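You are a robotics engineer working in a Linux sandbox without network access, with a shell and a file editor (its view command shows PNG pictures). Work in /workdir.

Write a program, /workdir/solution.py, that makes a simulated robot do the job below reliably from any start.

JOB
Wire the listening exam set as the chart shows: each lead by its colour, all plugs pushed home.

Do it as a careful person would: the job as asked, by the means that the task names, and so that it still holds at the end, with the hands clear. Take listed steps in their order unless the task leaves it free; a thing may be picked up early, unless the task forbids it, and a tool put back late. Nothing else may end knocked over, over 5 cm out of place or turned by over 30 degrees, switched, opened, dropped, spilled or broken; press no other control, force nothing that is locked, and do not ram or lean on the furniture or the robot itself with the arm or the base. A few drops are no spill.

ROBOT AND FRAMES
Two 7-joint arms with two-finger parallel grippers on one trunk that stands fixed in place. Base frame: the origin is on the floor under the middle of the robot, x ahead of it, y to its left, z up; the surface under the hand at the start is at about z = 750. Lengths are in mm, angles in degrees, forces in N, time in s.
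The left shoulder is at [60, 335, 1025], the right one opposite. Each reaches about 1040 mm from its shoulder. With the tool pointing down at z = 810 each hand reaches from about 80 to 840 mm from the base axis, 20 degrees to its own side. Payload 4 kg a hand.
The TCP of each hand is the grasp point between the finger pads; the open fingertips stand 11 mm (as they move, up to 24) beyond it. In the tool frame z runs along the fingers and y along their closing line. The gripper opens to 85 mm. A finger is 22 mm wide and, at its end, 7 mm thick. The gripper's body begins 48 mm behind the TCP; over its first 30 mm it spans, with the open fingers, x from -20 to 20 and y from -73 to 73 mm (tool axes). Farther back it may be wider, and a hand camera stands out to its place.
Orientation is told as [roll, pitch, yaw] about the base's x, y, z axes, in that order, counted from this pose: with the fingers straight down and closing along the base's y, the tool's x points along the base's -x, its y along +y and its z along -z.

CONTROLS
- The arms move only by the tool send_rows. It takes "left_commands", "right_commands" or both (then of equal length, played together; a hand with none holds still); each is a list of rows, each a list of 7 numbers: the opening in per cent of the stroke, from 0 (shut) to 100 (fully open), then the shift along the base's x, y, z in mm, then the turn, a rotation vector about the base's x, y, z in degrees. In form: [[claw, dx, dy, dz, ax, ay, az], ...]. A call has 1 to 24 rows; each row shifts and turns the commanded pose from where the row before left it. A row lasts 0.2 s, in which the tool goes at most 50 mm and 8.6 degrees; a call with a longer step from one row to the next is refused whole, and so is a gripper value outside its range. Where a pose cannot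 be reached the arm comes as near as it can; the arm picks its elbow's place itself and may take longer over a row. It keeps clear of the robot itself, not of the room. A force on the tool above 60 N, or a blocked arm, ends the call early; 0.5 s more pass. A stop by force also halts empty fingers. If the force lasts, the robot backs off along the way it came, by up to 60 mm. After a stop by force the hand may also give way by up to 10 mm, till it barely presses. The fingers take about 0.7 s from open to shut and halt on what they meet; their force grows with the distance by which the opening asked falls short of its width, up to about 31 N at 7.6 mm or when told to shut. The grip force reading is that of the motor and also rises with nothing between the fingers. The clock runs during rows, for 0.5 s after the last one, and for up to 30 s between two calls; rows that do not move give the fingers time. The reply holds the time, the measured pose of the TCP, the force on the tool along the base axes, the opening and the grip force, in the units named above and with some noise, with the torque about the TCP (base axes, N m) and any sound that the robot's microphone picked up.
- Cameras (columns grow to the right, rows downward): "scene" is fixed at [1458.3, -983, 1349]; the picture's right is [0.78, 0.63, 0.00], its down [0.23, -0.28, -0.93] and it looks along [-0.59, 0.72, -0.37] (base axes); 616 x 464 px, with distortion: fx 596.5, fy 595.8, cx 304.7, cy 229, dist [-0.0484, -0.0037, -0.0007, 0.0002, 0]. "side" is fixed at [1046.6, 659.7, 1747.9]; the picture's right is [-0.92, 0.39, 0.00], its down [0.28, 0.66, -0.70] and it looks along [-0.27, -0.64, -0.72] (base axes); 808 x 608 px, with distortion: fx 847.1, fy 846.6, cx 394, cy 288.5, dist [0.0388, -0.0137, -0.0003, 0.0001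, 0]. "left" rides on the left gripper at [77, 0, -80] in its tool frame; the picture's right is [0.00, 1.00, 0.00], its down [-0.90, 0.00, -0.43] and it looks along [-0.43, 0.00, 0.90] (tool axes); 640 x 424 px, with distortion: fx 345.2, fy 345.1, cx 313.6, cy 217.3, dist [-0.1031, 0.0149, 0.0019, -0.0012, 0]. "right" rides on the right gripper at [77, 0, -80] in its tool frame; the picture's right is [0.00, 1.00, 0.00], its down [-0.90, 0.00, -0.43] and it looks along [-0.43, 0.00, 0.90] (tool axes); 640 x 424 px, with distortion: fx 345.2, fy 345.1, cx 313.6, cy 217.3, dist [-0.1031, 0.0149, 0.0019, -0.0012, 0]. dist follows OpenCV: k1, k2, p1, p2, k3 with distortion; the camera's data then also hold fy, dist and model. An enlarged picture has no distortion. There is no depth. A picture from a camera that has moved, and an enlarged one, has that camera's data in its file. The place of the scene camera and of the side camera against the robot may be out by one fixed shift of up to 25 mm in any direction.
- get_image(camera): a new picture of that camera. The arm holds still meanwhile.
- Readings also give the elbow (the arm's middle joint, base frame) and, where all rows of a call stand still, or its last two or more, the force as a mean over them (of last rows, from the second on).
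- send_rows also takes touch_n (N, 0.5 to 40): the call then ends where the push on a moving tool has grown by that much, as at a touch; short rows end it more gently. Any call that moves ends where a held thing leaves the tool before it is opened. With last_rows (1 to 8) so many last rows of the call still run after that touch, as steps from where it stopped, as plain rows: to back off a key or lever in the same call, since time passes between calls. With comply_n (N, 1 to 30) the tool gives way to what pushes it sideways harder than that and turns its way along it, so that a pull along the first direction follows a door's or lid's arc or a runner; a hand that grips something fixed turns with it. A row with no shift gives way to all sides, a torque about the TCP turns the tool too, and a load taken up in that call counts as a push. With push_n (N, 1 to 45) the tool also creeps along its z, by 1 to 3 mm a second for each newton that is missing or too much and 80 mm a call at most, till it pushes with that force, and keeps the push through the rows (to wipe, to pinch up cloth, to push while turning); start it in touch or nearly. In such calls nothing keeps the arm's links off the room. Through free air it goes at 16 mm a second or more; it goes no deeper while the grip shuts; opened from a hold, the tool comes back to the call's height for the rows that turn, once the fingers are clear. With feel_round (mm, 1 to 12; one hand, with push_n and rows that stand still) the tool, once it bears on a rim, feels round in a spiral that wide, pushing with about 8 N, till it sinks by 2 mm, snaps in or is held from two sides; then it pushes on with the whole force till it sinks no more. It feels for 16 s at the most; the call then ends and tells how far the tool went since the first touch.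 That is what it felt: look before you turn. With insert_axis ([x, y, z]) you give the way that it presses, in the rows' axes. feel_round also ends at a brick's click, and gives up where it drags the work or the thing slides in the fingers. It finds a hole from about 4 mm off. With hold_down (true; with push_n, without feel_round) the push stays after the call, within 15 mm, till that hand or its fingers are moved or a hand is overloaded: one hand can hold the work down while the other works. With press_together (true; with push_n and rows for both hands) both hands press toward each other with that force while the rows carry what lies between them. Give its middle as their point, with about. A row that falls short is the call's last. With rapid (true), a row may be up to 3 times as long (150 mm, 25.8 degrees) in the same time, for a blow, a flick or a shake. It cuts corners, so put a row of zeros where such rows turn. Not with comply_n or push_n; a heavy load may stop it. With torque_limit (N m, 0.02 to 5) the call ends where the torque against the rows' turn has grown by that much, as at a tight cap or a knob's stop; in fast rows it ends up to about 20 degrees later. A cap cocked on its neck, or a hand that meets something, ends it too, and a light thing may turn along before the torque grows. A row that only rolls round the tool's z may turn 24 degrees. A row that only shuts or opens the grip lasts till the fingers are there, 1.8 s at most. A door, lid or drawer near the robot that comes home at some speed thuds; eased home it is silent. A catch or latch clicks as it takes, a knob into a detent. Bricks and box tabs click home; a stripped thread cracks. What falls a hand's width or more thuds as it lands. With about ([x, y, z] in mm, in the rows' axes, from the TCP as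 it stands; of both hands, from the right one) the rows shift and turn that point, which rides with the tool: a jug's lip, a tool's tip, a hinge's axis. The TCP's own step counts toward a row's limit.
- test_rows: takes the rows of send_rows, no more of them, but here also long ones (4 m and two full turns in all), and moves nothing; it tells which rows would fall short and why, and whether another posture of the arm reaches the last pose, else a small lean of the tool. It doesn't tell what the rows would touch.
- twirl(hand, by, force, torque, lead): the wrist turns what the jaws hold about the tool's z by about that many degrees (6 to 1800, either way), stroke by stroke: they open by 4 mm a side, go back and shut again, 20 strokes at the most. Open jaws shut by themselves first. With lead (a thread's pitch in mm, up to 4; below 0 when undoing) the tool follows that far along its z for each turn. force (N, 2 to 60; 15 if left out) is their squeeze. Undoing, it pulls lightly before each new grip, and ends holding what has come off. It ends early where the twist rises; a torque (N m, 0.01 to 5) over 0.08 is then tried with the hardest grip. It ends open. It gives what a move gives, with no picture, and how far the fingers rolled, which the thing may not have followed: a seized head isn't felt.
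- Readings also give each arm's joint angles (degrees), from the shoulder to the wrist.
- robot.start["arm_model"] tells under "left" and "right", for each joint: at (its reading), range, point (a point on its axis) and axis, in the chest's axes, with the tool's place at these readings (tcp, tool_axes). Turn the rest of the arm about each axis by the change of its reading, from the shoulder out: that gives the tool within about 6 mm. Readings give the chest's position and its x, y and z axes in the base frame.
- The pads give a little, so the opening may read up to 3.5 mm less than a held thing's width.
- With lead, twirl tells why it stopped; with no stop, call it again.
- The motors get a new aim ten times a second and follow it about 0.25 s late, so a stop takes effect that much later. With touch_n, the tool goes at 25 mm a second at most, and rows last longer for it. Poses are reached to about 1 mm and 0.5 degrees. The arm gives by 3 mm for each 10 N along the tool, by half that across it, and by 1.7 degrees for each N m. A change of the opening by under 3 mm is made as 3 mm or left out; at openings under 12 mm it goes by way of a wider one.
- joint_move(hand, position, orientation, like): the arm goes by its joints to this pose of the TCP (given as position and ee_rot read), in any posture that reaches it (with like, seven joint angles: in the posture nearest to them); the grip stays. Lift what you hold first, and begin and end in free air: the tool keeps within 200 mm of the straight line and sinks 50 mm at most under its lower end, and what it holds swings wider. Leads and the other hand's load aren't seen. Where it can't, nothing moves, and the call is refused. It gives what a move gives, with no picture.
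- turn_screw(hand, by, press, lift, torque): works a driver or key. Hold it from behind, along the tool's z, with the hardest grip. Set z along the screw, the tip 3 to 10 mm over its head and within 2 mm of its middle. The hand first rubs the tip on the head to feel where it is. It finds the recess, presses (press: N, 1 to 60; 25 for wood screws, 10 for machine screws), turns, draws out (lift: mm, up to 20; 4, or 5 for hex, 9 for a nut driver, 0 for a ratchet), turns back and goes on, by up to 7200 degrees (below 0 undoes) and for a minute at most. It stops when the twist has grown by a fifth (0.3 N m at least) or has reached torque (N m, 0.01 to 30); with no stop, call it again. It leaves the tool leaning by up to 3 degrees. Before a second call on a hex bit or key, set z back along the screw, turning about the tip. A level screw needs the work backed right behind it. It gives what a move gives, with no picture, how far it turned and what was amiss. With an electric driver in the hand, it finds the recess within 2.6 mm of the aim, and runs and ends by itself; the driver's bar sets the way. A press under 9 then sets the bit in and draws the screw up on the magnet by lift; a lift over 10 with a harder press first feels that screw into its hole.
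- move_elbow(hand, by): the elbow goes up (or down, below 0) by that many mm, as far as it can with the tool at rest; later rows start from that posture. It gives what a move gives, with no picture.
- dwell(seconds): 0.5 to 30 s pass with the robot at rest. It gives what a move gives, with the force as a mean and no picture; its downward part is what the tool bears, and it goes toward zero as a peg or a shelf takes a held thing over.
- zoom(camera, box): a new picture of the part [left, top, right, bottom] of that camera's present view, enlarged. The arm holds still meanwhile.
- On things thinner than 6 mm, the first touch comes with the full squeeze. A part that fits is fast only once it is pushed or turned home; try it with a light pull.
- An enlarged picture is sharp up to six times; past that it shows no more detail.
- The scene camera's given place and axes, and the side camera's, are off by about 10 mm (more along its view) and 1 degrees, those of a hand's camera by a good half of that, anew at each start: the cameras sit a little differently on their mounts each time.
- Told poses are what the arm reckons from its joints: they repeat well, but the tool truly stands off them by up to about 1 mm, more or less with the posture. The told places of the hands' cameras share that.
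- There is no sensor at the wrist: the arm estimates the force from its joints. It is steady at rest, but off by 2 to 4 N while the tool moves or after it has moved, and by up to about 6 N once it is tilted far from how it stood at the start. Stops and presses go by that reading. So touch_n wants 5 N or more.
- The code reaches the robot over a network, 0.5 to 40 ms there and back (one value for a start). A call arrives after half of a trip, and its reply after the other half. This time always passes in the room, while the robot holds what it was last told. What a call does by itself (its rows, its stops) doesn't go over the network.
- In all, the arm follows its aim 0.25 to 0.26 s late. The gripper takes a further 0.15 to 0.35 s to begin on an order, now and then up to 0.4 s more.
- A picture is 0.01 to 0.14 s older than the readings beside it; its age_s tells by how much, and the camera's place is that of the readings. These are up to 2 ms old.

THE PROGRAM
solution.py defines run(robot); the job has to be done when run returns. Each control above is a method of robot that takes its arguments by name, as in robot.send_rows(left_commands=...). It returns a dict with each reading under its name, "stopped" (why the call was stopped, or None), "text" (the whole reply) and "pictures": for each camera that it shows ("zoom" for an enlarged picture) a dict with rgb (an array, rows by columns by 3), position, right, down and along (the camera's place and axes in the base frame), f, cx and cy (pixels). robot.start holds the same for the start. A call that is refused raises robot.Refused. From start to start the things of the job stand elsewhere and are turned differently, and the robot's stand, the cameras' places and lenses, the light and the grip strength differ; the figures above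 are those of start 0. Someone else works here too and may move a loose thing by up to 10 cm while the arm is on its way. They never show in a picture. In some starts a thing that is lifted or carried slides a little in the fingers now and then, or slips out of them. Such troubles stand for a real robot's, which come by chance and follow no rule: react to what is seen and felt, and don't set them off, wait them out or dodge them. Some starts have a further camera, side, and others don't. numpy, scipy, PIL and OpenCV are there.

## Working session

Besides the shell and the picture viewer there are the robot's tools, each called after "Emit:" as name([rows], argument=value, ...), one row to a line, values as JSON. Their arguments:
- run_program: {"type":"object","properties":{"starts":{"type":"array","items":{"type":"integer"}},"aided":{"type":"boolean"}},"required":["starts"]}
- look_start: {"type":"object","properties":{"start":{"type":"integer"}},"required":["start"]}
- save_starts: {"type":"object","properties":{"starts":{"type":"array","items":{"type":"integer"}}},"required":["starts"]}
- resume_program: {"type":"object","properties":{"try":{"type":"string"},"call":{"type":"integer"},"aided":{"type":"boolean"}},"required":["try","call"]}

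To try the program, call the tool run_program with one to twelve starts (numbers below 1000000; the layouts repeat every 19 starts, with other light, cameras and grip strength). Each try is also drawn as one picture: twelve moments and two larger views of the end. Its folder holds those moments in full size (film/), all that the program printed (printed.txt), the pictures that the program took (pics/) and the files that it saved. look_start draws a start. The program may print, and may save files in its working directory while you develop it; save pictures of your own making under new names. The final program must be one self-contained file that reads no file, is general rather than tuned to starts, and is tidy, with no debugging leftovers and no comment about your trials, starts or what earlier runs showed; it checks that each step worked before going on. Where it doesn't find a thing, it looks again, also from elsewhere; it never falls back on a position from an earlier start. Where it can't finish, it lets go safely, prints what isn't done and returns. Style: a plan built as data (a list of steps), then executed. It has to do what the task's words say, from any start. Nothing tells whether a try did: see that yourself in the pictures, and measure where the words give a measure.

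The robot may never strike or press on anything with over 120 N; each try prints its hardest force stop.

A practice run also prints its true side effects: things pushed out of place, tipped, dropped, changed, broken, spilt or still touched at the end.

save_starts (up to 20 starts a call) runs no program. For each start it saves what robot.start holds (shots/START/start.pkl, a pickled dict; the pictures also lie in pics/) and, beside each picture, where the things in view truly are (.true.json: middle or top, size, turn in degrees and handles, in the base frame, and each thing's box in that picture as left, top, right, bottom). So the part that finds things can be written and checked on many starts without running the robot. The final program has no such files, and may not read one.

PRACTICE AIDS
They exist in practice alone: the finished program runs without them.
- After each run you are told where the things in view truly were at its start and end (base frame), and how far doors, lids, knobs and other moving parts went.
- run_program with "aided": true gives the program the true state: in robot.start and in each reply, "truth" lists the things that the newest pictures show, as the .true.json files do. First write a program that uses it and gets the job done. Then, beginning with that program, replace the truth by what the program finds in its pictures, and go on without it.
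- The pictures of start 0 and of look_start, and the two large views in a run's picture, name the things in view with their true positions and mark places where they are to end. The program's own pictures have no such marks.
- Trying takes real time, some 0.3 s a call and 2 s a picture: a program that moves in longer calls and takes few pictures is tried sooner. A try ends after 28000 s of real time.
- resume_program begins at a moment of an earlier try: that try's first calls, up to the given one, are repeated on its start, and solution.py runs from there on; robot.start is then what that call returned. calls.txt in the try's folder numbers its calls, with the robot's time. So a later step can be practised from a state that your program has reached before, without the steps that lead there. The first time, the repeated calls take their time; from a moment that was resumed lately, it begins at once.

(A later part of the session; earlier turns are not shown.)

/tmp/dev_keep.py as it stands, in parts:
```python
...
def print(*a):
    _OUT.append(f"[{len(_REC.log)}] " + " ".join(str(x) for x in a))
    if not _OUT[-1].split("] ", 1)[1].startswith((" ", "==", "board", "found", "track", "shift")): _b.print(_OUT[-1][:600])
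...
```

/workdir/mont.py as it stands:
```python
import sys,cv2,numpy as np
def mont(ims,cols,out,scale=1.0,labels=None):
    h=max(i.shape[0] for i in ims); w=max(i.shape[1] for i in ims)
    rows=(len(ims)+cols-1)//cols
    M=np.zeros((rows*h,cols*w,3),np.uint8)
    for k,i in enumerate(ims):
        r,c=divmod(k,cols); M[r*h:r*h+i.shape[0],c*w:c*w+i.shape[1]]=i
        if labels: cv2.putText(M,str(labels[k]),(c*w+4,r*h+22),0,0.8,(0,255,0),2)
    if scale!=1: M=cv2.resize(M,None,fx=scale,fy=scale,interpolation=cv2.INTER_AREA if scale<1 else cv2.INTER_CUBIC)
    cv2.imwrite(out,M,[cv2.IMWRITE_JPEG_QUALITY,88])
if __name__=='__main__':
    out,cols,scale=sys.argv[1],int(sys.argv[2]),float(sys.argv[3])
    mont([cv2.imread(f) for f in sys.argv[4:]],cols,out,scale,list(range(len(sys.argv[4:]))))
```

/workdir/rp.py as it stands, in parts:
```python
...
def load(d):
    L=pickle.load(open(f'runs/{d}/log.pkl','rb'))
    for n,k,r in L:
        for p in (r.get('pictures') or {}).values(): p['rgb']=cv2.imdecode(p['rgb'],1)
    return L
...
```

Emit:
run_program(starts=[2000,2001,2002,2003,2004,2005,2006,2007], aided=true)

```text
start 2000: the program ran to its end; ended at 913 s after 923 calls; force stops 0; side effects: none; picture: runs/020_start2000/film.png
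truly, at the start (base frame, mm): grey lead middle [794.0, -10.0, 757.0]; grey plug middle [794.0, -220.0, 761.0], turned -178.0 degrees; grey plug middle [794.0, 200.0, 761.0], turned -2.0 degrees; red lead middle [692.0, 15.0, 757.0]; red plug middle [692.0, -195.0, 761.0], turned -4.0 degrees; red plug middle [692.0, 225.0, 761.0], turned -108.0 degrees; yellow lead middle [862.0, -20.0, 757.0]; yellow plug middle [862.0, -230.0, 762.0], turned -95.0 degrees; yellow plug middle [862.0, 190.0, 761.0], turned -2.0 degrees; green lead middle [760.0, 25.0, 757.0]; green plug middle [760.0, -185.0, 761.0], turned -8.0 degrees; green plug middle [760.0, 235.0, 762.0], turned -104.0 degrees; blue lead middle [828.0, 10.0, 757.0]; blue plug middle [828.0, -200.0, 761.0], turned -178.0 degrees; blue plug middle [828.0, 220.0, 761.0], turned -2.0 degrees; white lead middle [726.0, -25.0, 757.0]
truly, at the end (base frame, mm): grey lead middle [748.0, -89.0, 772.0]; grey plug middle [632.0, -125.0, 791.0], turned -120.0 degrees; grey plug middle [632.0, -60.0, 791.0], turned 79.0 degrees; red lead middle [706.0, -179.0, 777.0]; red plug middle [632.0, -330.0, 791.0], turned 100.0 degrees; red plug middle [632.0, -28.0, 791.0], turned -84.0 degrees; yellow lead middle [728.0, -121.0, 779.0]; yellow plug middle [632.0, -250.0, 791.0], turned 92.0 degrees; yellow plug middle [632.0, 4.0, 791.0], turned 89.0 degrees; green lead middle [745.0, 108.0, 772.0]; green plug middle [632.0, 36.0, 791.0], turned -92.0 degrees; green plug middle [632.0, 170.0, 791.0], turned -88.0 degrees; blue lead middle [741.0, 163.0, 775.0]; blue plug middle [632.0, 68.0, 791.0], turned 91.0 degrees; blue plug middle [632.0, 250.0, 791.0], turned 87.0 degrees; white lead middle [732.0, 218.0, 773.0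]
[470] DROP right [ 792. -204.  784.] carry
[924] All twelve plugs are home.

start 2001: the program ran to its end; ended at 1049 s after 1056 calls; force stops 0; side effects: none; picture: runs/020_start2001/film.png
truly, at the start (base frame, mm): grey lead middle [744.0, -60.0, 757.0]; grey plug middle [744.0, -270.0, 761.0], turned -178.0 degrees; grey plug middle [744.0, 150.0, 761.0], turned -2.0 degrees; red lead middle [642.0, -35.0, 757.0]; red plug middle [642.0, -245.0, 761.0], turned -4.0 degrees; red plug middle [642.0, 175.0, 761.0], turned -108.0 degrees; yellow lead middle [812.0, -70.0, 757.0]; yellow plug middle [812.0, -280.0, 762.0], turned -95.0 degrees; yellow plug middle [812.0, 140.0, 761.0], turned -2.0 degrees; green lead middle [710.0, -25.0, 757.0]; green plug middle [710.0, -235.0, 761.0], turned -8.0 degrees; green plug middle [710.0, 185.0, 762.0], turned -104.0 degrees; blue lead middle [778.0, -40.0, 757.0]; blue plug middle [778.0, -250.0, 761.0], turned -178.0 degrees; blue plug middle [778.0, 170.0, 761.0], turned -2.0 degrees; white lead middle [676.0, -75.0, 757.0]
truly, at the end (base frame, mm): grey lead middle [697.0, -138.0, 772.0]; grey plug middle [581.0, -175.0, 791.0], turned 97.0 degrees; grey plug middle [581.0, -110.0, 791.0], turned -89.0 degrees; red lead middle [655.0, -229.0, 777.0]; red plug middle [580.0, -380.0, 791.0], turned -161.0 degrees; red plug middle [581.0, -78.0, 791.0], turned -86.0 degrees; yellow lead middle [677.0, -171.0, 779.0]; yellow plug middle [580.0, -300.0, 791.0], turned 94.0 degrees; yellow plug middle [581.0, -46.0, 791.0], turned 88.0 degrees; green lead middle [695.0, 57.0, 772.0]; green plug middle [581.0, -14.0, 791.0], turned -92.0 degrees; green plug middle [582.0, 120.0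, 791.0], turned -88.0 degrees; blue lead middle [691.0, 112.0, 775.0]; blue plug middle [582.0, 18.0, 791.0], turned 90.0 degrees; blue plug middle [582.0, 200.0, 791.0], turned 85.0 degrees; white lead middle [682.0, 167.0, 773.0]
[524] DROP left [ 636. -109.  812.] slide_in
[582] DROP right [ 661. -109.  823.] seat
[589] a plug has slipped out of the fingers
[591] plug in the grey lead: a plug is still loose
[737] DROP right [643.  18. 813.] seat
[744] a plug has slipped out of the fingers
[1057] All twelve plugs are home.

start 2002: the program ran to its end; ended at 3755 s after 3810 calls; force stops 0; side effects: none; picture: runs/020_start2002/film.png
truly, at the start (base frame, mm): grey lead middle [744.0, -110.0, 757.0]; grey plug middle [744.0, -320.0, 761.0], turned -178.0 degrees; grey plug middle [744.0, 100.0, 761.0], turned -2.0 degrees; red lead middle [642.0, -85.0, 757.0]; red plug middle [642.0, -295.0, 761.0], turned -4.0 degrees; red plug middle [642.0, 125.0, 761.0], turned -108.0 degrees; yellow lead middle [812.0, -120.0, 757.0]; yellow plug middle [812.0, -330.0, 762.0], turned -95.0 degrees; yellow plug middle [812.0, 90.0, 761.0], turned -2.0 degrees; green lead middle [710.0, -75.0, 757.0]; green plug middle [710.0, -285.0, 761.0], turned -8.0 degrees; green plug middle [710.0, 135.0, 762.0], turned -104.0 degrees; blue lead middle [778.0, -90.0, 757.0]; blue plug middle [778.0, -300.0, 761.0], turned -178.0 degrees; blue plug middle [778.0, 120.0, 761.0], turned -2.0 degrees; white lead middle [676.0, -125.0, 757.0]
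truly, at the end (base frame, mm): grey lead middle [697.0, -140.0, 761.0]; grey plug middle [604.0, -175.0, 761.0], turned -33.0 degrees; grey plug middle [607.0, -236.0, 761.0], turned -75.0 degrees; red lead middle [575.0, -255.0, 773.0]; red plug middle [546.0, -405.0, 798.0], turned -82.0 degrees; red plug middle [525.0, -104.0, 796.0], turned 97.0 degrees; yellow lead middle [664.0, -183.0, 760.0]; yellow plug middle [571.0, -329.0, 770.0], turned 116.0 degrees; yellow plug middle [566.0, -54.0, 767.0], turned 86.0 degrees; green lead middle [632.0, 70.0, 768.0]; green plug middle [626.0, -103.0, 761.0], turned 161.0 degrees; green plug middle [512.0, 94.0, 795.0], turned 101.0 degrees; blue lead middle [670.0, 99.0, 762.0]; blue plug middle [574.0, -35.0, 765.0], turned -61.0 degrees; blue plug middle [573.0, 247.0, 757.0], turned -122.0 degrees; white lead middle [613.0, 218.0, 766.0]
goal
[3037] plug in the blue lead: there is no room for the fingers beside a blue plug
[3085] plug in the blue lead: there is no room for the fingers beside a blue plug
[3133] plug in the blue lead: there is no room for the fingers beside a blue plug
[3181] plug in the blue lead: there is no room for the fingers beside a blue plug
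[3198] push home at AMPLIFIER 4: no plug is well seated in AMPLIFIER 4
[3213] push home at AMPLIFIER 4: no plug is well seated in AMPLIFIER 4
[3228] push home at AMPLIFIER 4: no plug is well seated in AMPLIFIER 4
[3275] plug in the green lead: the sockets are not where they were
[3290] plug in the green lead: the sockets are not where they were
[3305] plug in the green lead: the sockets are not where they were
[3320] plug in the green lead: the sockets are not where they were
[3367] push home at PLAYER OUT: no plug is well seated in PLAYER OUT
[3382] push home at PLAYER OUT: no plug is well seated in PLAYER OUT
[3397] push home at PLAYER OUT: no plug is well seated in PLAYER OUT
[3412] push home at AMPLIFIER IN: no plug is well seated in AMPLIFIER IN
[3427] push home at AMPLIFIER IN: no plug is well seated in AMPLIFIER IN
[3442] push home at AMPLIFIER IN: no plug is well seated in AMPLIFIER IN
[3517] plug in the red lead: a red plug is not well in the fingers
[3558] plug in the red lead: no loose red plug was found
[3597] plug in the red lead: no loose red plug was found
[3636] plug in the red lead: no loose red plug was found
[3651] push home at AMPLIFIER 5: no plug is well seated in AMPLIFIER 5
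[3666] push home at AMPLIFIER 5: no plug is well seated in AMPLIFIER 5
[3681] push home at AMPLIFIER 5: no plug is well seated in AMPLIFIER 5
[3696] push home at AMPLIFIER 2: no plug is well seated in AMPLIFIER 2
[3711] push home at AMPLIFIER 2: no plug is well seated in AMPLIFIER 2
[3726] push home at AMPLIFIER 2: no plug is well seated in AMPLIFIER 2
[3742] push home at DESK B: a hand fell short of its goal
[3760] push home at DESK B: a hand fell short of its goal
[3772] push home at DESK B: a hand fell short of its goal
[3811] Not done: the red plug is not home in DESK A; the yellow plug is not home in DESK B; the grey plug is not home in PLAYER OUT; the grey plug is not home in AMPLIFIER IN; the yellow plug is not home in AMPLIFIER 2; the green plug is not home in AMPLIFIER 3; the blue plug is not home in AMPLIFIER 4; the white plug is not home in AMPLIFIER 5; the blue plug is not home in DESK D; the white plug is not home in DESK E

start 2003: the program ran to its end; ended at 1861 s after 1790 calls; force stops 0; side effects: none; picture: runs/020_start2003/film.png
truly, at the start (base frame, mm): grey lead middle [794.0, -10.0, 757.0]; grey plug middle [794.0, -220.0, 761.0], turned -178.0 degrees; grey plug middle [794.0, 200.0, 761.0], turned -2.0 degrees; red lead middle [692.0, 15.0, 757.0]; red plug middle [692.0, -195.0, 761.0], turned -4.0 degrees; red plug middle [692.0, 225.0, 761.0], turned -108.0 degrees; yellow lead middle [862.0, -20.0, 757.0]; yellow plug middle [862.0, -230.0, 762.0], turned -95.0 degrees; yellow plug middle [862.0, 190.0, 761.0], turned -2.0 degrees; green lead middle [760.0, 25.0, 757.0]; green plug middle [760.0, -185.0, 761.0], turned -8.0 degrees; green plug middle [760.0, 235.0, 762.0], turned -104.0 degrees; blue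 lead middle [828.0, 10.0, 757.0]; blue plug middle [828.0, -200.0, 761.0], turned -178.0 degrees; blue plug middle [828.0, 220.0, 761.0], turned -2.0 degrees; white lead middle [726.0, -25.0, 757.0]
truly, at the end (base frame, mm): grey lead middle [748.0, -89.0, 772.0]; grey plug middle [632.0, -125.0, 791.0], turned -93.0 degrees; grey plug middle [632.0, -60.0, 791.0], turned 75.0 degrees; red lead middle [706.0, -179.0, 777.0]; red plug middle [632.0, -330.0, 791.0], turned 92.0 degrees; red plug middle [632.0, -28.0, 791.0], turned 82.0 degrees; yellow lead middle [728.0, -120.0, 779.0]; yellow plug middle [632.0, -250.0, 791.0], turned 92.0 degrees; yellow plug middle [632.0, 4.0, 791.0], turned 88.0 degrees; green lead middle [740.0, 107.0, 767.0]; green plug middle [632.0, 36.0, 791.0], turned -94.0 degrees; green plug middle [632.0, 170.0, 791.0], turned -88.0 degrees; blue lead middle [760.0, 176.0, 766.0]; blue plug middle [680.0, 45.0, 762.0], turned 116.0 degrees; blue plug middle [632.0, 250.0, 791.0], turned 88.0 degrees; white lead middle [732.0, 217.0, 772.0]
[483] DROP left [784. 164. 900.] carry
[488] a plug has slipped out of the fingers
[493] DROP right [ 705. -126.  842.] seat
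[500] a plug has slipped out of the fingers
[553] plug in the grey lead: there is no room for the fingers beside a grey plug
[604] plug in the grey lead: there is no room for the fingers beside a grey plug
[801] DROP right [688.  65. 807.] slide_in
[905] plug in the blue lead: there is no room for the fingers beside a blue plug
[957] plug in the blue lead: there is no room for the fingers beside a blue plug
[1009] plug in the blue lead: there is no room for the fingers beside a blue plug
[1062] plug in the blue lead: there is no room for the fingers beside a blue plug
[1341] plug in the blue lead: there is no room for the fingers beside a blue plug
[1396] plug in the blue lead: there is no room for the fingers beside a blue plug
[1449] plug in the blue lead: there is no room for the fingers beside a blue plug
[1504] plug in the blue lead: there is no room for the fingers beside a blue plug
[1592] plug in the blue lead: there is no room for the fingers beside a blue plug
[1645] plug in the blue lead: there is no room for the fingers beside a blue plug
[1698] plug in the blue lead: there is no room for the fingers beside a blue plug
[1752] plug in the blue lead: there is no room for the fingers beside a blue plug
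[1791] Not done: the blue plug is not home in AMPLIFIER 4

start 2004: the program ran to its end; ended at 1020 s after 1013 calls; force stops 0; side effects: none; picture: runs/020_start2004/film.png
truly, at the start (base frame, mm): grey lead middle [744.0, -60.0, 757.0]; grey plug middle [744.0, -270.0, 761.0], turned -178.0 degrees; grey plug middle [744.0, 150.0, 761.0], turned -2.0 degrees; red lead middle [642.0, -35.0, 757.0]; red plug middle [642.0, -245.0, 761.0], turned -4.0 degrees; red plug middle [642.0, 175.0, 761.0], turned -108.0 degrees; yellow lead middle [812.0, -70.0, 757.0]; yellow plug middle [812.0, -280.0, 762.0], turned -95.0 degrees; yellow plug middle [812.0, 140.0, 761.0], turned -2.0 degrees; green lead middle [710.0, -25.0, 757.0]; green plug middle [710.0, -235.0, 761.0], turned -8.0 degrees; green plug middle [710.0, 185.0, 762.0], turned -104.0 degrees; blue lead middle [778.0, -40.0, 757.0]; blue plug middle [778.0, -250.0, 761.0], turned -178.0 degrees; blue plug middle [778.0, 170.0, 761.0], turned -2.0 degrees; white lead middle [676.0, -75.0, 757.0]
truly, at the end (base frame, mm): grey lead middle [698.0, -139.0, 772.0]; grey plug middle [582.0, -175.0, 791.0], turned -92.0 degrees; grey plug middle [582.0, -110.0, 791.0], turned -69.0 degrees; red lead middle [656.0, -229.0, 777.0]; red plug middle [582.0, -380.0, 791.0], turned -94.0 degrees; red plug middle [582.0, -78.0, 791.0], turned -65.0 degrees; yellow lead middle [678.0, -172.0, 779.0]; yellow plug middle [582.0, -300.0, 791.0], turned 97.0 degrees; yellow plug middle [582.0, -46.0, 791.0], turned 90.0 degrees; green lead middle [642.0, 14.0, 783.0]; green plug middle [582.0, -14.0, 791.0], turned 91.0 degrees; green plug middle [582.0, 120.0, 791.0], turned -88.0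 degrees; blue lead middle [690.0, 112.0, 773.0]; blue plug middle [582.0, 18.0, 791.0], turned 93.0 degrees; blue plug middle [582.0, 200.0, 791.0], turned 85.0 degrees; white lead middle [682.0, 167.0, 772.0]
[344] DROP right [656. -14. 821.] seat
[351] a plug has slipped out of the fingers
[826] DROP left [663. -47. 829.] seat
[833] a plug has slipped out of the fingers
[1014] All twelve plugs are home.

start 2005: the program ran to its end; ended at 1533 s after 1330 calls; force stops 0; side effects: none; picture: runs/020_start2005/film.png
truly, at the start (base frame, mm): grey lead middle [744.0, -110.0, 757.0]; grey plug middle [744.0, -320.0, 761.0], turned -178.0 degrees; grey plug middle [744.0, 100.0, 761.0], turned -2.0 degrees; red lead middle [642.0, -85.0, 757.0]; red plug middle [642.0, -295.0, 761.0], turned -4.0 degrees; red plug middle [642.0, 125.0, 761.0], turned -108.0 degrees; yellow lead middle [812.0, -120.0, 757.0]; yellow plug middle [812.0, -330.0, 762.0], turned -95.0 degrees; yellow plug middle [812.0, 90.0, 761.0], turned -2.0 degrees; green lead middle [710.0, -75.0, 757.0]; green plug middle [710.0, -285.0, 761.0], turned -8.0 degrees; green plug middle [710.0, 135.0, 762.0], turned -104.0 degrees; blue lead middle [778.0, -90.0, 757.0]; blue plug middle [778.0, -300.0, 761.0], turned -178.0 degrees; blue plug middle [778.0, 120.0, 761.0], turned -2.0 degrees; white lead middle [676.0, -125.0, 757.0]
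truly, at the end (base frame, mm): grey lead middle [744.0, -110.0, 757.0]; grey plug middle [744.0, -320.0, 761.0], turned -7.0 degrees; grey plug middle [744.0, 100.0, 761.0], turned -178.0 degrees; red lead middle [656.0, -279.0, 777.0]; red plug middle [582.0, -430.0, 791.0], turned -110.0 degrees; red plug middle [582.0, -128.0, 791.0], turned 86.0 degrees; yellow lead middle [676.0, -222.0, 772.0]; yellow plug middle [582.0, -350.0, 791.0], turned 93.0 degrees; yellow plug middle [582.0, -96.0, 791.0], turned 89.0 degrees; green lead middle [681.0, 30.0, 793.0]; green plug middle [582.0, -64.0, 791.0], turned 90.0 degrees; green plug middle [582.0, 70.0, 791.0], turned 79.0 degrees; blue lead middle [692.0, 60.0, 781.0]; blue plug middle [582.0, -32.0, 791.0], turned 88.0 degrees; blue plug middle [582.0, 150.0, 791.0], turned 88.0 degrees; white lead middle [683.0, 118.0, 774.0]
[209] DROP right [636.  -0. 809.] slide_in
[389] DROP left [709. -22. 791.] carry
[394] a plug has slipped out of the fingers
[398] plug in the green lead: a hand ran into something
[402] come clear: a move was stopped: stopped in row 1 (left hand): the arm was blocked (hand on the other arm); the commanded pose is now the measured one
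[404] plug in the green lead: a move was stopped: stopped in row 2 (left hand): the arm was blocked (hand on the other arm); the commanded pose is now the measured one
[406] come clear: a move was stopped: stopped in row 1 (left hand): the arm was blocked (hand on the other arm); the commanded pose is now the measured one
[481] DROP left [703. -40. 790.] carry
[486] a plug has slipped out of the fingers
[488] plug in the green lead: a plug is still loose
[614] plug in the grey lead: a grey plug is not where it was
[631] plug in the grey lead: a grey plug is not where it was
[648] plug in the grey lead: a grey plug is not where it was
[665] plug in the grey lead: a grey plug is not where it was
[1009] plug in the grey lead: a grey plug is not where it was
[1046] plug in the grey lead: a grey plug is not where it was
[1083] plug in the grey lead: a grey plug is not where it was
[1120] plug in the grey lead: a grey plug is not where it was
[1187] plug in the grey lead: a grey plug is not where it was
[1224] plug in the grey lead: a grey plug is not where it was
[1261] plug in the grey lead: a grey plug is not where it was
[1298] plug in the grey lead: a grey plug is not where it was
[1331] Not done: the grey plug is not home in PLAYER OUT; the grey plug is not home in AMPLIFIER IN

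start 2006: the program ran to its end; ended at 1042 s after 1031 calls; force stops 0; side effects: none; picture: runs/020_start2006/film.png
truly, at the start (base frame, mm): grey lead middle [744.0, -60.0, 757.0]; grey plug middle [744.0, -270.0, 761.0], turned -178.0 degrees; grey plug middle [744.0, 150.0, 761.0], turned -2.0 degrees; red lead middle [642.0, -35.0, 757.0]; red plug middle [642.0, -245.0, 761.0], turned -4.0 degrees; red plug middle [642.0, 175.0, 761.0], turned -108.0 degrees; yellow lead middle [812.0, -70.0, 757.0]; yellow plug middle [812.0, -280.0, 762.0], turned -95.0 degrees; yellow plug middle [812.0, 140.0, 761.0], turned -2.0 degrees; green lead middle [710.0, -25.0, 757.0]; green plug middle [710.0, -235.0, 761.0], turned -8.0 degrees; green plug middle [710.0, 185.0, 762.0], turned -104.0 degrees; blue lead middle [778.0, -40.0, 757.0]; blue plug middle [778.0, -250.0, 761.0], turned -178.0 degrees; blue plug middle [778.0, 170.0, 761.0], turned -2.0 degrees; white lead middle [676.0, -75.0, 757.0]
truly, at the end (base frame, mm): grey lead middle [698.0, -137.0, 772.0]; grey plug middle [582.0, -175.0, 791.0], turned 103.0 degrees; grey plug middle [582.0, -110.0, 791.0], turned -58.0 degrees; red lead middle [657.0, -228.0, 775.0]; red plug middle [582.0, -380.0, 791.0], turned 91.0 degrees; red plug middle [582.0, -78.0, 791.0], turned 59.0 degrees; yellow lead middle [678.0, -170.0, 779.0]; yellow plug middle [582.0, -300.0, 791.0], turned 90.0 degrees; yellow plug middle [582.0, -46.0, 791.0], turned 88.0 degrees; green lead middle [695.0, 58.0, 772.0]; green plug middle [582.0, -14.0, 791.0], turned -92.0 degrees; green plug middle [582.0, 120.0, 791.0], turned -88.0 degrees; blue lead middle [691.0, 111.0, 775.0]; blue plug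 middle [582.0, 18.0, 791.0], turned -96.0 degrees; blue plug middle [582.0, 200.0, 791.0], turned 85.0 degrees; white lead middle [682.0, 166.0, 773.0]
[56] DROP right [ 654. -380.  842.] seat
[63] a plug has slipped out of the fingers
[275] DROP left [655. 279. 846.] seat
[282] a plug has slipped out of the fingers
[821] DROP right [ 654. -300.  842.] seat
[828] a plug has slipped out of the fingers
[1032] All twelve plugs are home.

start 2007: the program ran to its end; ended at 1056 s after 1007 calls; force stops 0; side effects: none; picture: runs/020_start2007/film.png
truly, at the start (base frame, mm): grey lead middle [744.0, -110.0, 757.0]; grey plug middle [744.0, -320.0, 761.0], turned -178.0 degrees; grey plug middle [744.0, 100.0, 761.0], turned -2.0 degrees; red lead middle [642.0, -85.0, 757.0]; red plug middle [642.0, -295.0, 761.0], turned -4.0 degrees; red plug middle [642.0, 125.0, 761.0], turned -108.0 degrees; yellow lead middle [812.0, -120.0, 757.0]; yellow plug middle [812.0, -330.0, 762.0], turned -95.0 degrees; yellow plug middle [812.0, 90.0, 761.0], turned -2.0 degrees; green lead middle [710.0, -75.0, 757.0]; green plug middle [710.0, -285.0, 761.0], turned -8.0 degrees; green plug middle [710.0, 135.0, 762.0], turned -104.0 degrees; blue lead middle [778.0, -90.0, 757.0]; blue plug middle [778.0, -300.0, 761.0], turned -178.0 degrees; blue plug middle [778.0, 120.0, 761.0], turned -2.0 degrees; white lead middle [676.0, -125.0, 757.0]
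truly, at the end (base frame, mm): grey lead middle [699.0, -185.0, 773.0]; grey plug middle [582.0, -225.0, 791.0], turned 90.0 degrees; grey plug middle [582.0, -160.0, 791.0], turned 87.0 degrees; red lead middle [656.0, -279.0, 777.0]; red plug middle [582.0, -430.0, 791.0], turned 93.0 degrees; red plug middle [582.0, -128.0, 791.0], turned 73.0 degrees; yellow lead middle [678.0, -221.0, 780.0]; yellow plug middle [582.0, -350.0, 791.0], turned 96.0 degrees; yellow plug middle [582.0, -96.0, 791.0], turned 86.0 degrees; green lead middle [695.0, 8.0, 772.0]; green plug middle [582.0, -64.0, 791.0], turned -92.0 degrees; green plug middle [582.0, 70.0, 791.0], turned -88.0 degrees; blue lead middle [692.0, 62.0, 775.0]; blue plug middle [582.0, -32.0, 791.0], turned 104.0 degrees; blue plug middle [582.0, 150.0, 791.0], turned 88.0 degrees; white lead middle [683.0, 116.0, 773.0]
[212] DROP right [ 676. -317.  794.] carry
[217] a plug has slipped out of the fingers
[230] DROP left [660. 231. 824.] seat
[237] a plug has slipped out of the fingers
[544] DROP right [ 660. -225.  835.] seat
[551] a plug has slipped out of the fingers
[1008] All twelve plugs are home.
```

```bash
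cd /workdir; grep -n -m3 "DROP" runs/020_start2002/dbg.txt; n=$(grep -n -m1 "DROP" runs/020_start2002/dbg.txt | cut -d: -f1); sed -n "$((n-3)),$((n+42))p" runs/020_start2002/dbg.txt | cut -c1-170
```

```text
11:[52] DROP left [642.  99. 897.] carry
22:[113] DROP right [ 654. -127.  844.] seat
120:[595] DROP left [744.  -6. 790.] shift_lead
[45]  hover right [ 0.5  0.2 -0.1] 761.3 0.0 0.7 0
[46]  hover left [-1.5  0.3 -1.6] 762.7 0.9 0.7 0
[48]  down ('right', array([-0. , -0.5,  0.2]), np.float64(1.5)) ('left', array([-0.1, -0.5, -0.6]), np.float64(0.1))
[52] DROP left [642.  99. 897.] carry
[56] a plug has slipped out of the fingers
[65]  held right [-21.5   0.   19.3] -0.0 narrow [-0.6  0.2 -0.1] 0.1 0.6 wide [-1.5  0.2  0.6] 1.2 0.008
[65]  socket DESK A True [ 0.2 -0.2  0. ]
[68]  socket DESK A True [-0.3 -0.2  0. ]
[81]  feed 0 13.5 [ 1.7  0.3 -2.5] 0:0 2:-0 4:0 7:-1 8:1 10:2 13:2 14:2 15:2 16:5 17:7(-0,-4) 17:7(0,-4) 22:2
[84]  plugged DESK A [12.8 -0.4 -1.3] -0.2 1.4 0.7
[90] track [577.4 -99.9 791. ] -0.1 10 set()
[98] found {'red': [(656, -103, 759, 119, 0.67)]}
[104]  hover right [ 1.6 -0.6  1.7] 760.9 -7.4 0.7 7
[106]  down ('right', array([-0. ,  0.1, -0.1]), np.float64(3.2))
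[113] DROP right [ 654. -127.  844.] seat
[120] a plug has slipped out of the fingers
[122] plug in the red lead: a plug is still loose
[124] == plug in the red lead 163.9
[127]  plugged AMPLIFIER 1 not seen
[131] track [577.3 -99.8 791. ] -0.1 10 set()
[139] found {'red': [(637, -112, 764, 148, 0.63)]}
[145]  hover right [-2.   1.1 -1.6] 762.8 0.8 0.7 0
[147]  down ('right', array([0.2, 0.3, 0.5]), np.float64(2.9))
[157]  held right [-20.8   0.   19.3] -0.4 narrow [-0.5  0.   0.7] 0.8 0.7 wide [-1.3  0.   1.4] 1.5 0.004
[157]  socket AMPLIFIER 1 True [-0.8 -0.1  0. ]
[160]  socket AMPLIFIER 1 True [-0.4 -0.2  0. ]
[175]  feed 0 13.5 [ 1.3  0.2 -0.3] -0:0 2:1 4:-1 6:-0 7:2 10:1 12:1 14:1 15:2 16:3 17:4 19:7 20:7 21:5 23:7
[178]  plugged AMPLIFIER 1 [11.8 -0.2 -0.6] 0.1 1.7 0.8
[178] == push home at AMPLIFIER 1 215.4
[184]  plugged AMPLIFIER 1 [11.7 -0.3 -0.5] 0.1 2.1 0.8
[203]  feed 1 9.3 [-17.    7.8  42.7] 0:0 1:-0 3:0 3:2 3:4 4:9 5:10 5:12 5:13 8:12 9:14 11:14 13:15 15:15
[209]  plugged AMPLIFIER 1 [-0.7 -0.1 -0. ] 0.7 0.7 0.8
[209] == push home at DESK A 244.8
[215]  plugged DESK A [12.9  0.6 -1.3] 1.3 1.4 0.7
[233]  feed 1 9.6 [-16.8   9.   29.4] 0:0 2:0 2:3 4:5 4:6 5:8 5:12 6:14 6:17 6:17 11:11 12:11 15:11
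[240]  plugged DESK A [-2.4 -0.3 -1.6] 0.7 1.5 0.7
[240] shift green [  -0.3 -140.    -0. ] 140.0
[247]  hover right [ 0.  -0.  -0.7] 761.3 -0.0 0.6 0
[248]  hover left [-0.6 -0.7  0.5] 762.6 1.0 0.6 0
[250]  down ('right', array([0.1, 0.5, 0.4]), np.float64(1.9)) ('left', array([ 0.3,  0.2, -0. ]), np.float64(-2.0))
[257] == plug in the white lead 296.6
[263] track [577.2 -99.8 791. ] -0.0 8 set()
[268]  hover right [-0.5 -1.  -1.6] 762.6 1.3 0.7 0
[269]  hover left [-1.3 -1.2 -2.9] 762.3 -0.5 0.7 3
[271]  down ('right', array([ 0.1,  0.4, -0.3]), np.float64(0.2)) ('left', array([-0. ,  1.1, -0.6]), np.float64(-3.0))
[277] plug in the white lead: a move was stopped: stopped in row 16 (right hand): the arm was blocked; the commanded pose is now the measured one
```

View /workdir/runs/020_start2002/film.png

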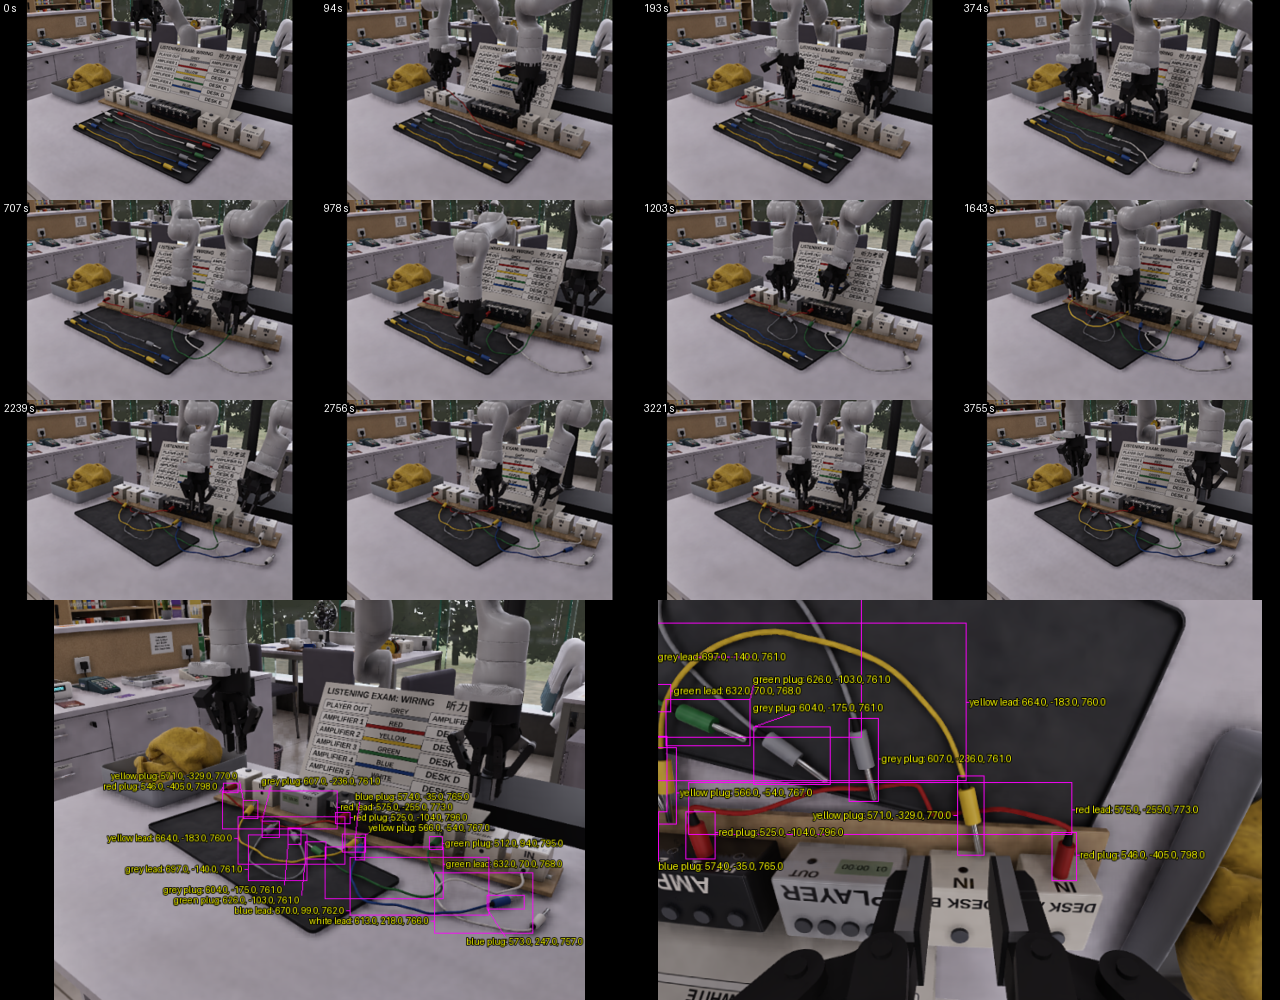

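```bash
cd /workdir; cat > q3.py <<'E'
import pickle,sys,numpy as np
L=pickle.load(open(f'runs/{sys.argv[1]}/log.pkl','rb'))
I=lambda v:' '.join(f'{x:.0f}' for x in v)
for i in eval(sys.argv[2]):
    n,k,r=L[i]
    if n!='send_rows' and n!='joint_move': continue
    print(i,*[f"| {h[0]} {I(r[h+'_position'])} r {I(r[h+'_ee_rot'])} F {I(r[h+'_force'])} w{r[h+'_gripper_width']:.0f} j {I(r[h+'_joint angles'])} ez{r[h+'_elbow'][2]:.0f}" for h in sys.argv[3].split(',')],(r['stopped'] or '')[:60])
E
python q3.py 020_start2002 "range(271,300)" right,left; python - <<'E'
import pickle
L=pickle.load(open('/workdir/runs/020_start2002/log.pkl','rb'))
print([j['range'] for j in L[0][2]['arm_model']['right']['joints']] if 'joints' in L[0][2]['arm_model']['right'] else L[0][2]['arm_model']['right'].keys())
print(L[277][2]['text'][:300])
E
sed -n '54,85p' runs/020_start2002/dbg.txt | cut -c1-150
```

```text
271 | r 676 -318 781 r 0 -0 -90 F 1 2 0 w14 j -12 60 -29 65 28 61 72 ez1238 | l 676 69 781 r -0 0 90 F -1 -0 -3 w14 j 14 66 -25 48 24 69 57 ez1197 
273 | r 676 -318 796 r 0 -0 -90 F -1 2 2 w14 j -12 59 -29 65 28 63 72 ez1246 | l 676 69 796 r -0 0 90 F -0 -1 -4 w14 j 14 65 -25 47 24 71 57 ez1204 
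274 | r 673 -309 892 r -0 -0 -90 F -3 -2 -10 w14 j -11 53 -31 59 25 75 74 ez1283 | l 676 60 900 r 0 -0 90 F 2 -2 -2 w14 j 17 61 -25 36 22 86 59 ez1232 
275 | r 675 -309 899 r -1 -0 -90 F -5 -2 -13 w14 j -10 53 -31 57 25 77 74 ez1282 | l 677 59 900 r 0 -0 90 F 2 -2 -2 w14 j 17 61 -25 36 22 86 59 ez1231 
276 | r 675 -12 843 r 3 -5 -180 F 2 -3 -2 w14 j 26 76 -12 10 11 100 -28 ez1127 | l 683 231 906 r -0 0 180 F 0 1 -2 w14 j 5 51 -10 53 9 76 -13 ez1289 stopped in row 16 (right hand): the arm was blocked; the com
277 | r 691 -94 863 r -0 -0 -179 F -4 4 -7 w14 j 16 61 -13 40 11 80 -24 ez1229 | l 683 231 907 r -0 0 179 F 0 0 -2 w14 j 5 51 -11 53 9 76 -13 ez1289 
278 | r 692 -94 862 r -1 -0 -180 F -5 8 -6 w14 j 16 61 -13 41 11 79 -24 ez1230 | l 683 231 907 r -0 0 180 F 0 0 -2 w14 j 5 51 -11 53 9 76 -13 ez1289 
279 | r 693 -98 862 r 0 0 -180 F -6 9 -5 w14 j 16 61 -12 41 11 79 -24 ez1230 | l 683 231 907 r -0 0 179 F 0 -0 -2 w14 j 5 51 -11 53 9 76 -13 ez1289 
280 | r 697 -101 795 r -0 1 180 F -4 7 7 w14 j 16 64 -12 46 12 70 -25 ez1208 | l 682 229 906 r 0 -0 179 F 0 -3 -4 w14 j 5 51 -11 53 8 76 -13 ez1289 
281 | r 694 -101 787 r -0 0 180 F -3 8 8 w14 j 16 65 -12 46 11 70 -25 ez1203 | l 682 228 906 r 0 -0 179 F 0 -3 -4 w14 j 5 51 -11 53 8 76 -13 ez1288 
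282 | r 694 -99 791 r -1 0 -180 F -1 0 2 w22 j 16 64 -12 46 11 69 -25 ez1207 | l 683 231 907 r -0 0 180 F 2 1 -2 w14 j 5 51 -10 53 9 76 -13 ez1289 
284 | r 693 -105 804 r 0 -0 179 F -1 5 3 w22 j 16 64 -12 46 11 72 -25 ez1212 | l 683 231 906 r -0 0 180 F 2 0 -3 w14 j 5 51 -11 53 9 76 -13 ez1289 
285 | r 695 -103 816 r -0 -0 180 F -2 2 1 w22 j 16 63 -12 44 11 73 -25 ez1214 | l 683 232 907 r -0 0 180 F 2 1 -3 w14 j 5 51 -10 53 9 76 -13 ez1289 
286 | r 693 -100 862 r -0 0 -180 F -2 5 0 w22 j 16 61 -12 42 10 78 -24 ez1232 | l 683 232 907 r -0 0 180 F 1 0 -2 w14 j 5 51 -10 53 9 76 -13 ez1289 
287 | r 618 -302 901 r 0 0 180 F -0 -0 1 w21 j -4 42 -13 74 10 65 -10 ez1341 | l 683 232 907 r -0 0 180 F -0 -0 -2 w14 j 5 51 -10 53 9 76 -13 ez1289 
288 | r 619 -304 901 r 0 0 180 F -1 1 3 w21 j -4 42 -13 74 10 66 -10 ez1340 | l 693 230 861 r 0 0 -180 F 1 0 -2 w14 j 5 55 -10 54 8 72 -13 ez1267 
289 | r 619 -304 901 r 0 0 180 F -1 0 3 w21 j -4 42 -13 74 10 66 -10 ez1340 | l 693 230 785 r -0 -0 -180 F 1 0 -1 w14 j 5 60 -9 57 9 63 -14 ez1236 
290 | r 619 -304 901 r 0 0 180 F -1 0 2 w21 j -4 42 -13 74 10 66 -10 ez1340 | l 693 230 785 r -0 -0 -180 F 0 1 -1 w22 j 5 60 -9 57 9 64 -14 ez1235 
292 | r 619 -304 901 r 0 0 180 F -1 -0 2 w21 j -4 42 -13 74 10 66 -10 ez1340 | l 694 229 810 r -0 -0 -180 F 0 -2 -2 w22 j 5 58 -9 56 9 66 -14 ez1247 
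293 | r 619 -304 901 r 0 0 180 F -1 2 1 w21 j -4 42 -13 74 10 66 -10 ez1340 | l 693 229 861 r -0 -0 -180 F 1 1 -0 w22 j 5 55 -9 53 8 72 -13 ez1266 
294 | r 596 -1 862 r -0 0 180 F -2 0 2 w21 j 26 53 -12 58 10 70 -37 ez1279 | l 596 230 861 r 0 0 -180 F -1 0 -1 w22 j 5 42 -10 81 8 58 -16 ez1337 
298 | r 617 0 861 r 0 -0 -180 F 0 1 0 w21 j 26 56 -12 51 10 74 -36 ez1258 | l 617 230 860 r 0 -0 180 F 1 -1 0 w22 j 5 45 -10 75 8 60 -15 ez1324 
dict_keys(['at', 'range', 'point', 'axis', 'slides', 'tcp', 'tool_axes'])
clock: 325.1
left_position: [682.6, 230.9, 906.7]
left_ee_rot: [-0.1, 0.0, 179.4]
left_force: [0.3, 0.1, -2.5]
left_wrist_torque: [0.02, 0.2, -0.15]
left_gripper_width: 14.1
left_grip_force: 31.8
left_joint angles: [4.8, 51.2, -10.6, 53.0, 8.6, 76.4, -12.9]
left_elbow: [387.0, 308.1, 1289.1]
right_p
[294] == plug in the white lead 345.4
[298] track [577.2 -99.8 791. ] -0.0 0 {'AMPLIFIER 5', 'DESK E'}
[302] track [ 578.  -105.7  791. ] -0.1 1 {'AMPLIFIER 5', 'DESK E'}
[310] track [593.2 -60.8 791. ] 2.8 5 set()
[318] found {'white': [(664, -101, 764, -154, 0.73), (676, 229, 760, -171, 0.54)]}
[323]  hover right [-1.6  0.5 -2.1] 761.5 0.2 0.7 0
[324]  hover left [-1.2  1.5 -2.4] 757.1 -0.0 0.7 0
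[326]  down ('right', array([ 0.6, -0.5,  0.1]), np.float64(3.0)) ('left', array([-0.3, -0.1, -0.4]), np.float64(-0.9))
[336]  held right [-21.2  -0.   19.3] -0.1 narrow [-0.3  0.2  0.3] 0.1 0.7 wide [-0.5  0.1  0.5] 0.4 0.003
[336]  socket AMPLIFIER 5 False [0. 0. 0.]
[339]  socket AMPLIFIER 5 True [-6.6  0.8  0. ]
[354]  feed 0 13.5 [-1.   0.2  0.8] 1:0 2:4 2:5 4:3 6:5 11:2 11:4 12:5 17:2 17:5 19:5 20:4 27:0
[357]  plugged AMPLIFIER 5 [8.9 2.2 1.9] 3.7 6.9 0.7
[364]  held left [-20.8  -0.   18.5] -0.2 narrow [-0.2 -0.1  0.3] 0.2 0.6 wide [-0.1  0.1  0.3] 0.3 0.005
[364]  socket DESK E False [0. 0. 0.]
[367]  socket DESK E False [0. 0. 0.]
[379]  feed 0 13.5 [-0.9  0.4  3. ] -0:0 3:1 4:-0 6:1 8:1 10:1 12:1 14:1 17:0 18:0 21:-0 22:-1
[382]  plugged DESK E not seen
[382] == push home at AMPLIFIER 5 433.9
[388]  plugged AMPLIFIER 5 [8.8 2.2 1.8] 3.7 6.5 0.7
[410]  feed 0 9.3 [-14.1   2.2  38. ] 0:0 2:2 3:-1 5:2 7:0 9:0 11:1 13:1 15:1 17:1 19:3 20:4 22:4 25:3 27:1 29:2 30:2
[413] push home at AMPLIFIER 5: the plug in AMPLIFIER 5 did not snap home
[415] == push home at AMPLIFIER 5 465.3
[419]  plugged AMPLIFIER 5 [24.3  3.2 -5.7] 1.7 2.2 0.5
[426]  hover right [-6.4 -0.5 -7.2] 778.1 11.2 0.7 2
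[429]  hover right [-0.6 -0.3 -0.3] 777.8 18.0 0.7 11
[431]  down ('right', array([0.3, 0.2, 0. ]), np.float64(2.3))
[439]  held right [-21.2   0.   17.7] -6.0 narrow [ 1.4 -0.3 -2.7] 4.6 0.6 wide [-0.6 -0.2 -0.2] 7.9 0.043
[439]  socket AMPLIFIER 5 False [0. 0. 0.]
[442]  socket AMPLIFIER 5 False [0. 0. 0.]
[463]  feed 0 13.5 [-0.2  0.1 -1. ] 0:0 2:-0 4:1 7:1 8:-0 10:-1 12:-0 14:-0 17:-0 17:1 17:4 17:7 17:8 18:8 18:11 17:9 19:10 19:12 19:12 19:12 19:14
[468]  held right [-21.9  -0.2  17.5] -13.9 narrow [ 0.3  0.5 -0. ] 0.8 0.6 wide [-0.8  0.1  0.7] 4.6 0.029
```

```bash
cd /workdir; grep -n -A14 "^\[801\]" runs/020_start2003/dbg.txt | cut -c1-150 | tail -11; grep -m8 -E "^\[(8[6-9].|90.)\]" runs/020_start2003/dbg.txt | cut -c1-150; echo; grep -E "^\[(59.|6[01].)\]" runs/020_start2005/dbg.txt | cut -c1-170; python - <<'E'
from rp import *
ims=[];lab=[]
for d,ii in (('020_start2003',(525,552,880,904)),('020_start2005',(612,613))):
    L=load(d)
    for i in ii:
        while L[i][0] not in('get_image','zoom'): i-=1
        ims.append(cv2.resize(list(L[i][2]['pictures'].values())[0]['rgb'][...,::-1],(640,424))); lab.append(f'{d[9:]} {i} {L[i][1]["camera"]}')
mont(ims,3,'view/a.jpg',0.75,lab)
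E
```

```text
164-[828]  socket DESK D True [0.4 0.  0. ]
165-[831]  socket DESK D True [ 0.1 -0.1  0. ]
166-[849]  feed 0 13.7 [-1.2  0.6  1.8] 0:0 2:-0 4:-2 6:-0 8:-0 10:1 11:2 13:1 16:1 16:3 17:6 17:8 18:9 18:9 20:5 23:6
167-[852]  plugged DESK D [12.8 -0.5 -0.7] -0.2 -0.3 0.7
168-[857]  plugged AMPLIFIER 4 not seen
169-[861] track [627.8   0.2 790.9] 0.1 2 set()
170-[869] found {'blue': [(675, 43, 762, -159, 0.59)]}
171-[875]  hover left [-0.1 -0.6 -0.3] 761.8 3.9 0.7 2
172-[877]  down ('left', array([0.2, 0.1, 3.4]), np.float64(4.4))
173-[884]  hover left [-0.4  0.7  0.2] 762.0 3.7 0.7 4
174-[886]  down ('left', array([ 0.4, -0.5,  3.4]), np.float64(3.1))
[861] track [627.8   0.2 790.9] 0.1 2 set()
[869] found {'blue': [(675, 43, 762, -159, 0.59)]}
[875]  hover left [-0.1 -0.6 -0.3] 761.8 3.9 0.7 2
[877]  down ('left', array([0.2, 0.1, 3.4]), np.float64(4.4))
[884]  hover left [-0.4  0.7  0.2] 762.0 3.7 0.7 4
[886]  down ('left', array([ 0.4, -0.5,  3.4]), np.float64(3.1))
[892]  hover left [0.2 0.1 0.2] 762.2 3.7 0.7 4
[894]  down ('left', array([ 0.1, -1.5,  3.5]), np.float64(4.2))

[591]  feed 1 10.0 [-17.5  -6.1  36.5] 0:0 2:1 2:4 3:6 4:10 4:10 5:14 9:10 11:11 13:10 15:10
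[597]  plugged DESK C [-3.3 -0.3 -2.8] 0.3 0.6 0.6
[597] == plug in the grey lead 627.3
[603] track [578.  -99.7 791. ] -0.0 5 set()
[608]  hover right [-0.4  0.4  0.6] 760.6 1.4 0.7 3
[610]  hover left [-0.2 -3.   0.6] 764.5 -1.0 0.6 1
[614] plug in the grey lead: a grey plug is not where it was
[616] == plug in the grey lead 644.3
```

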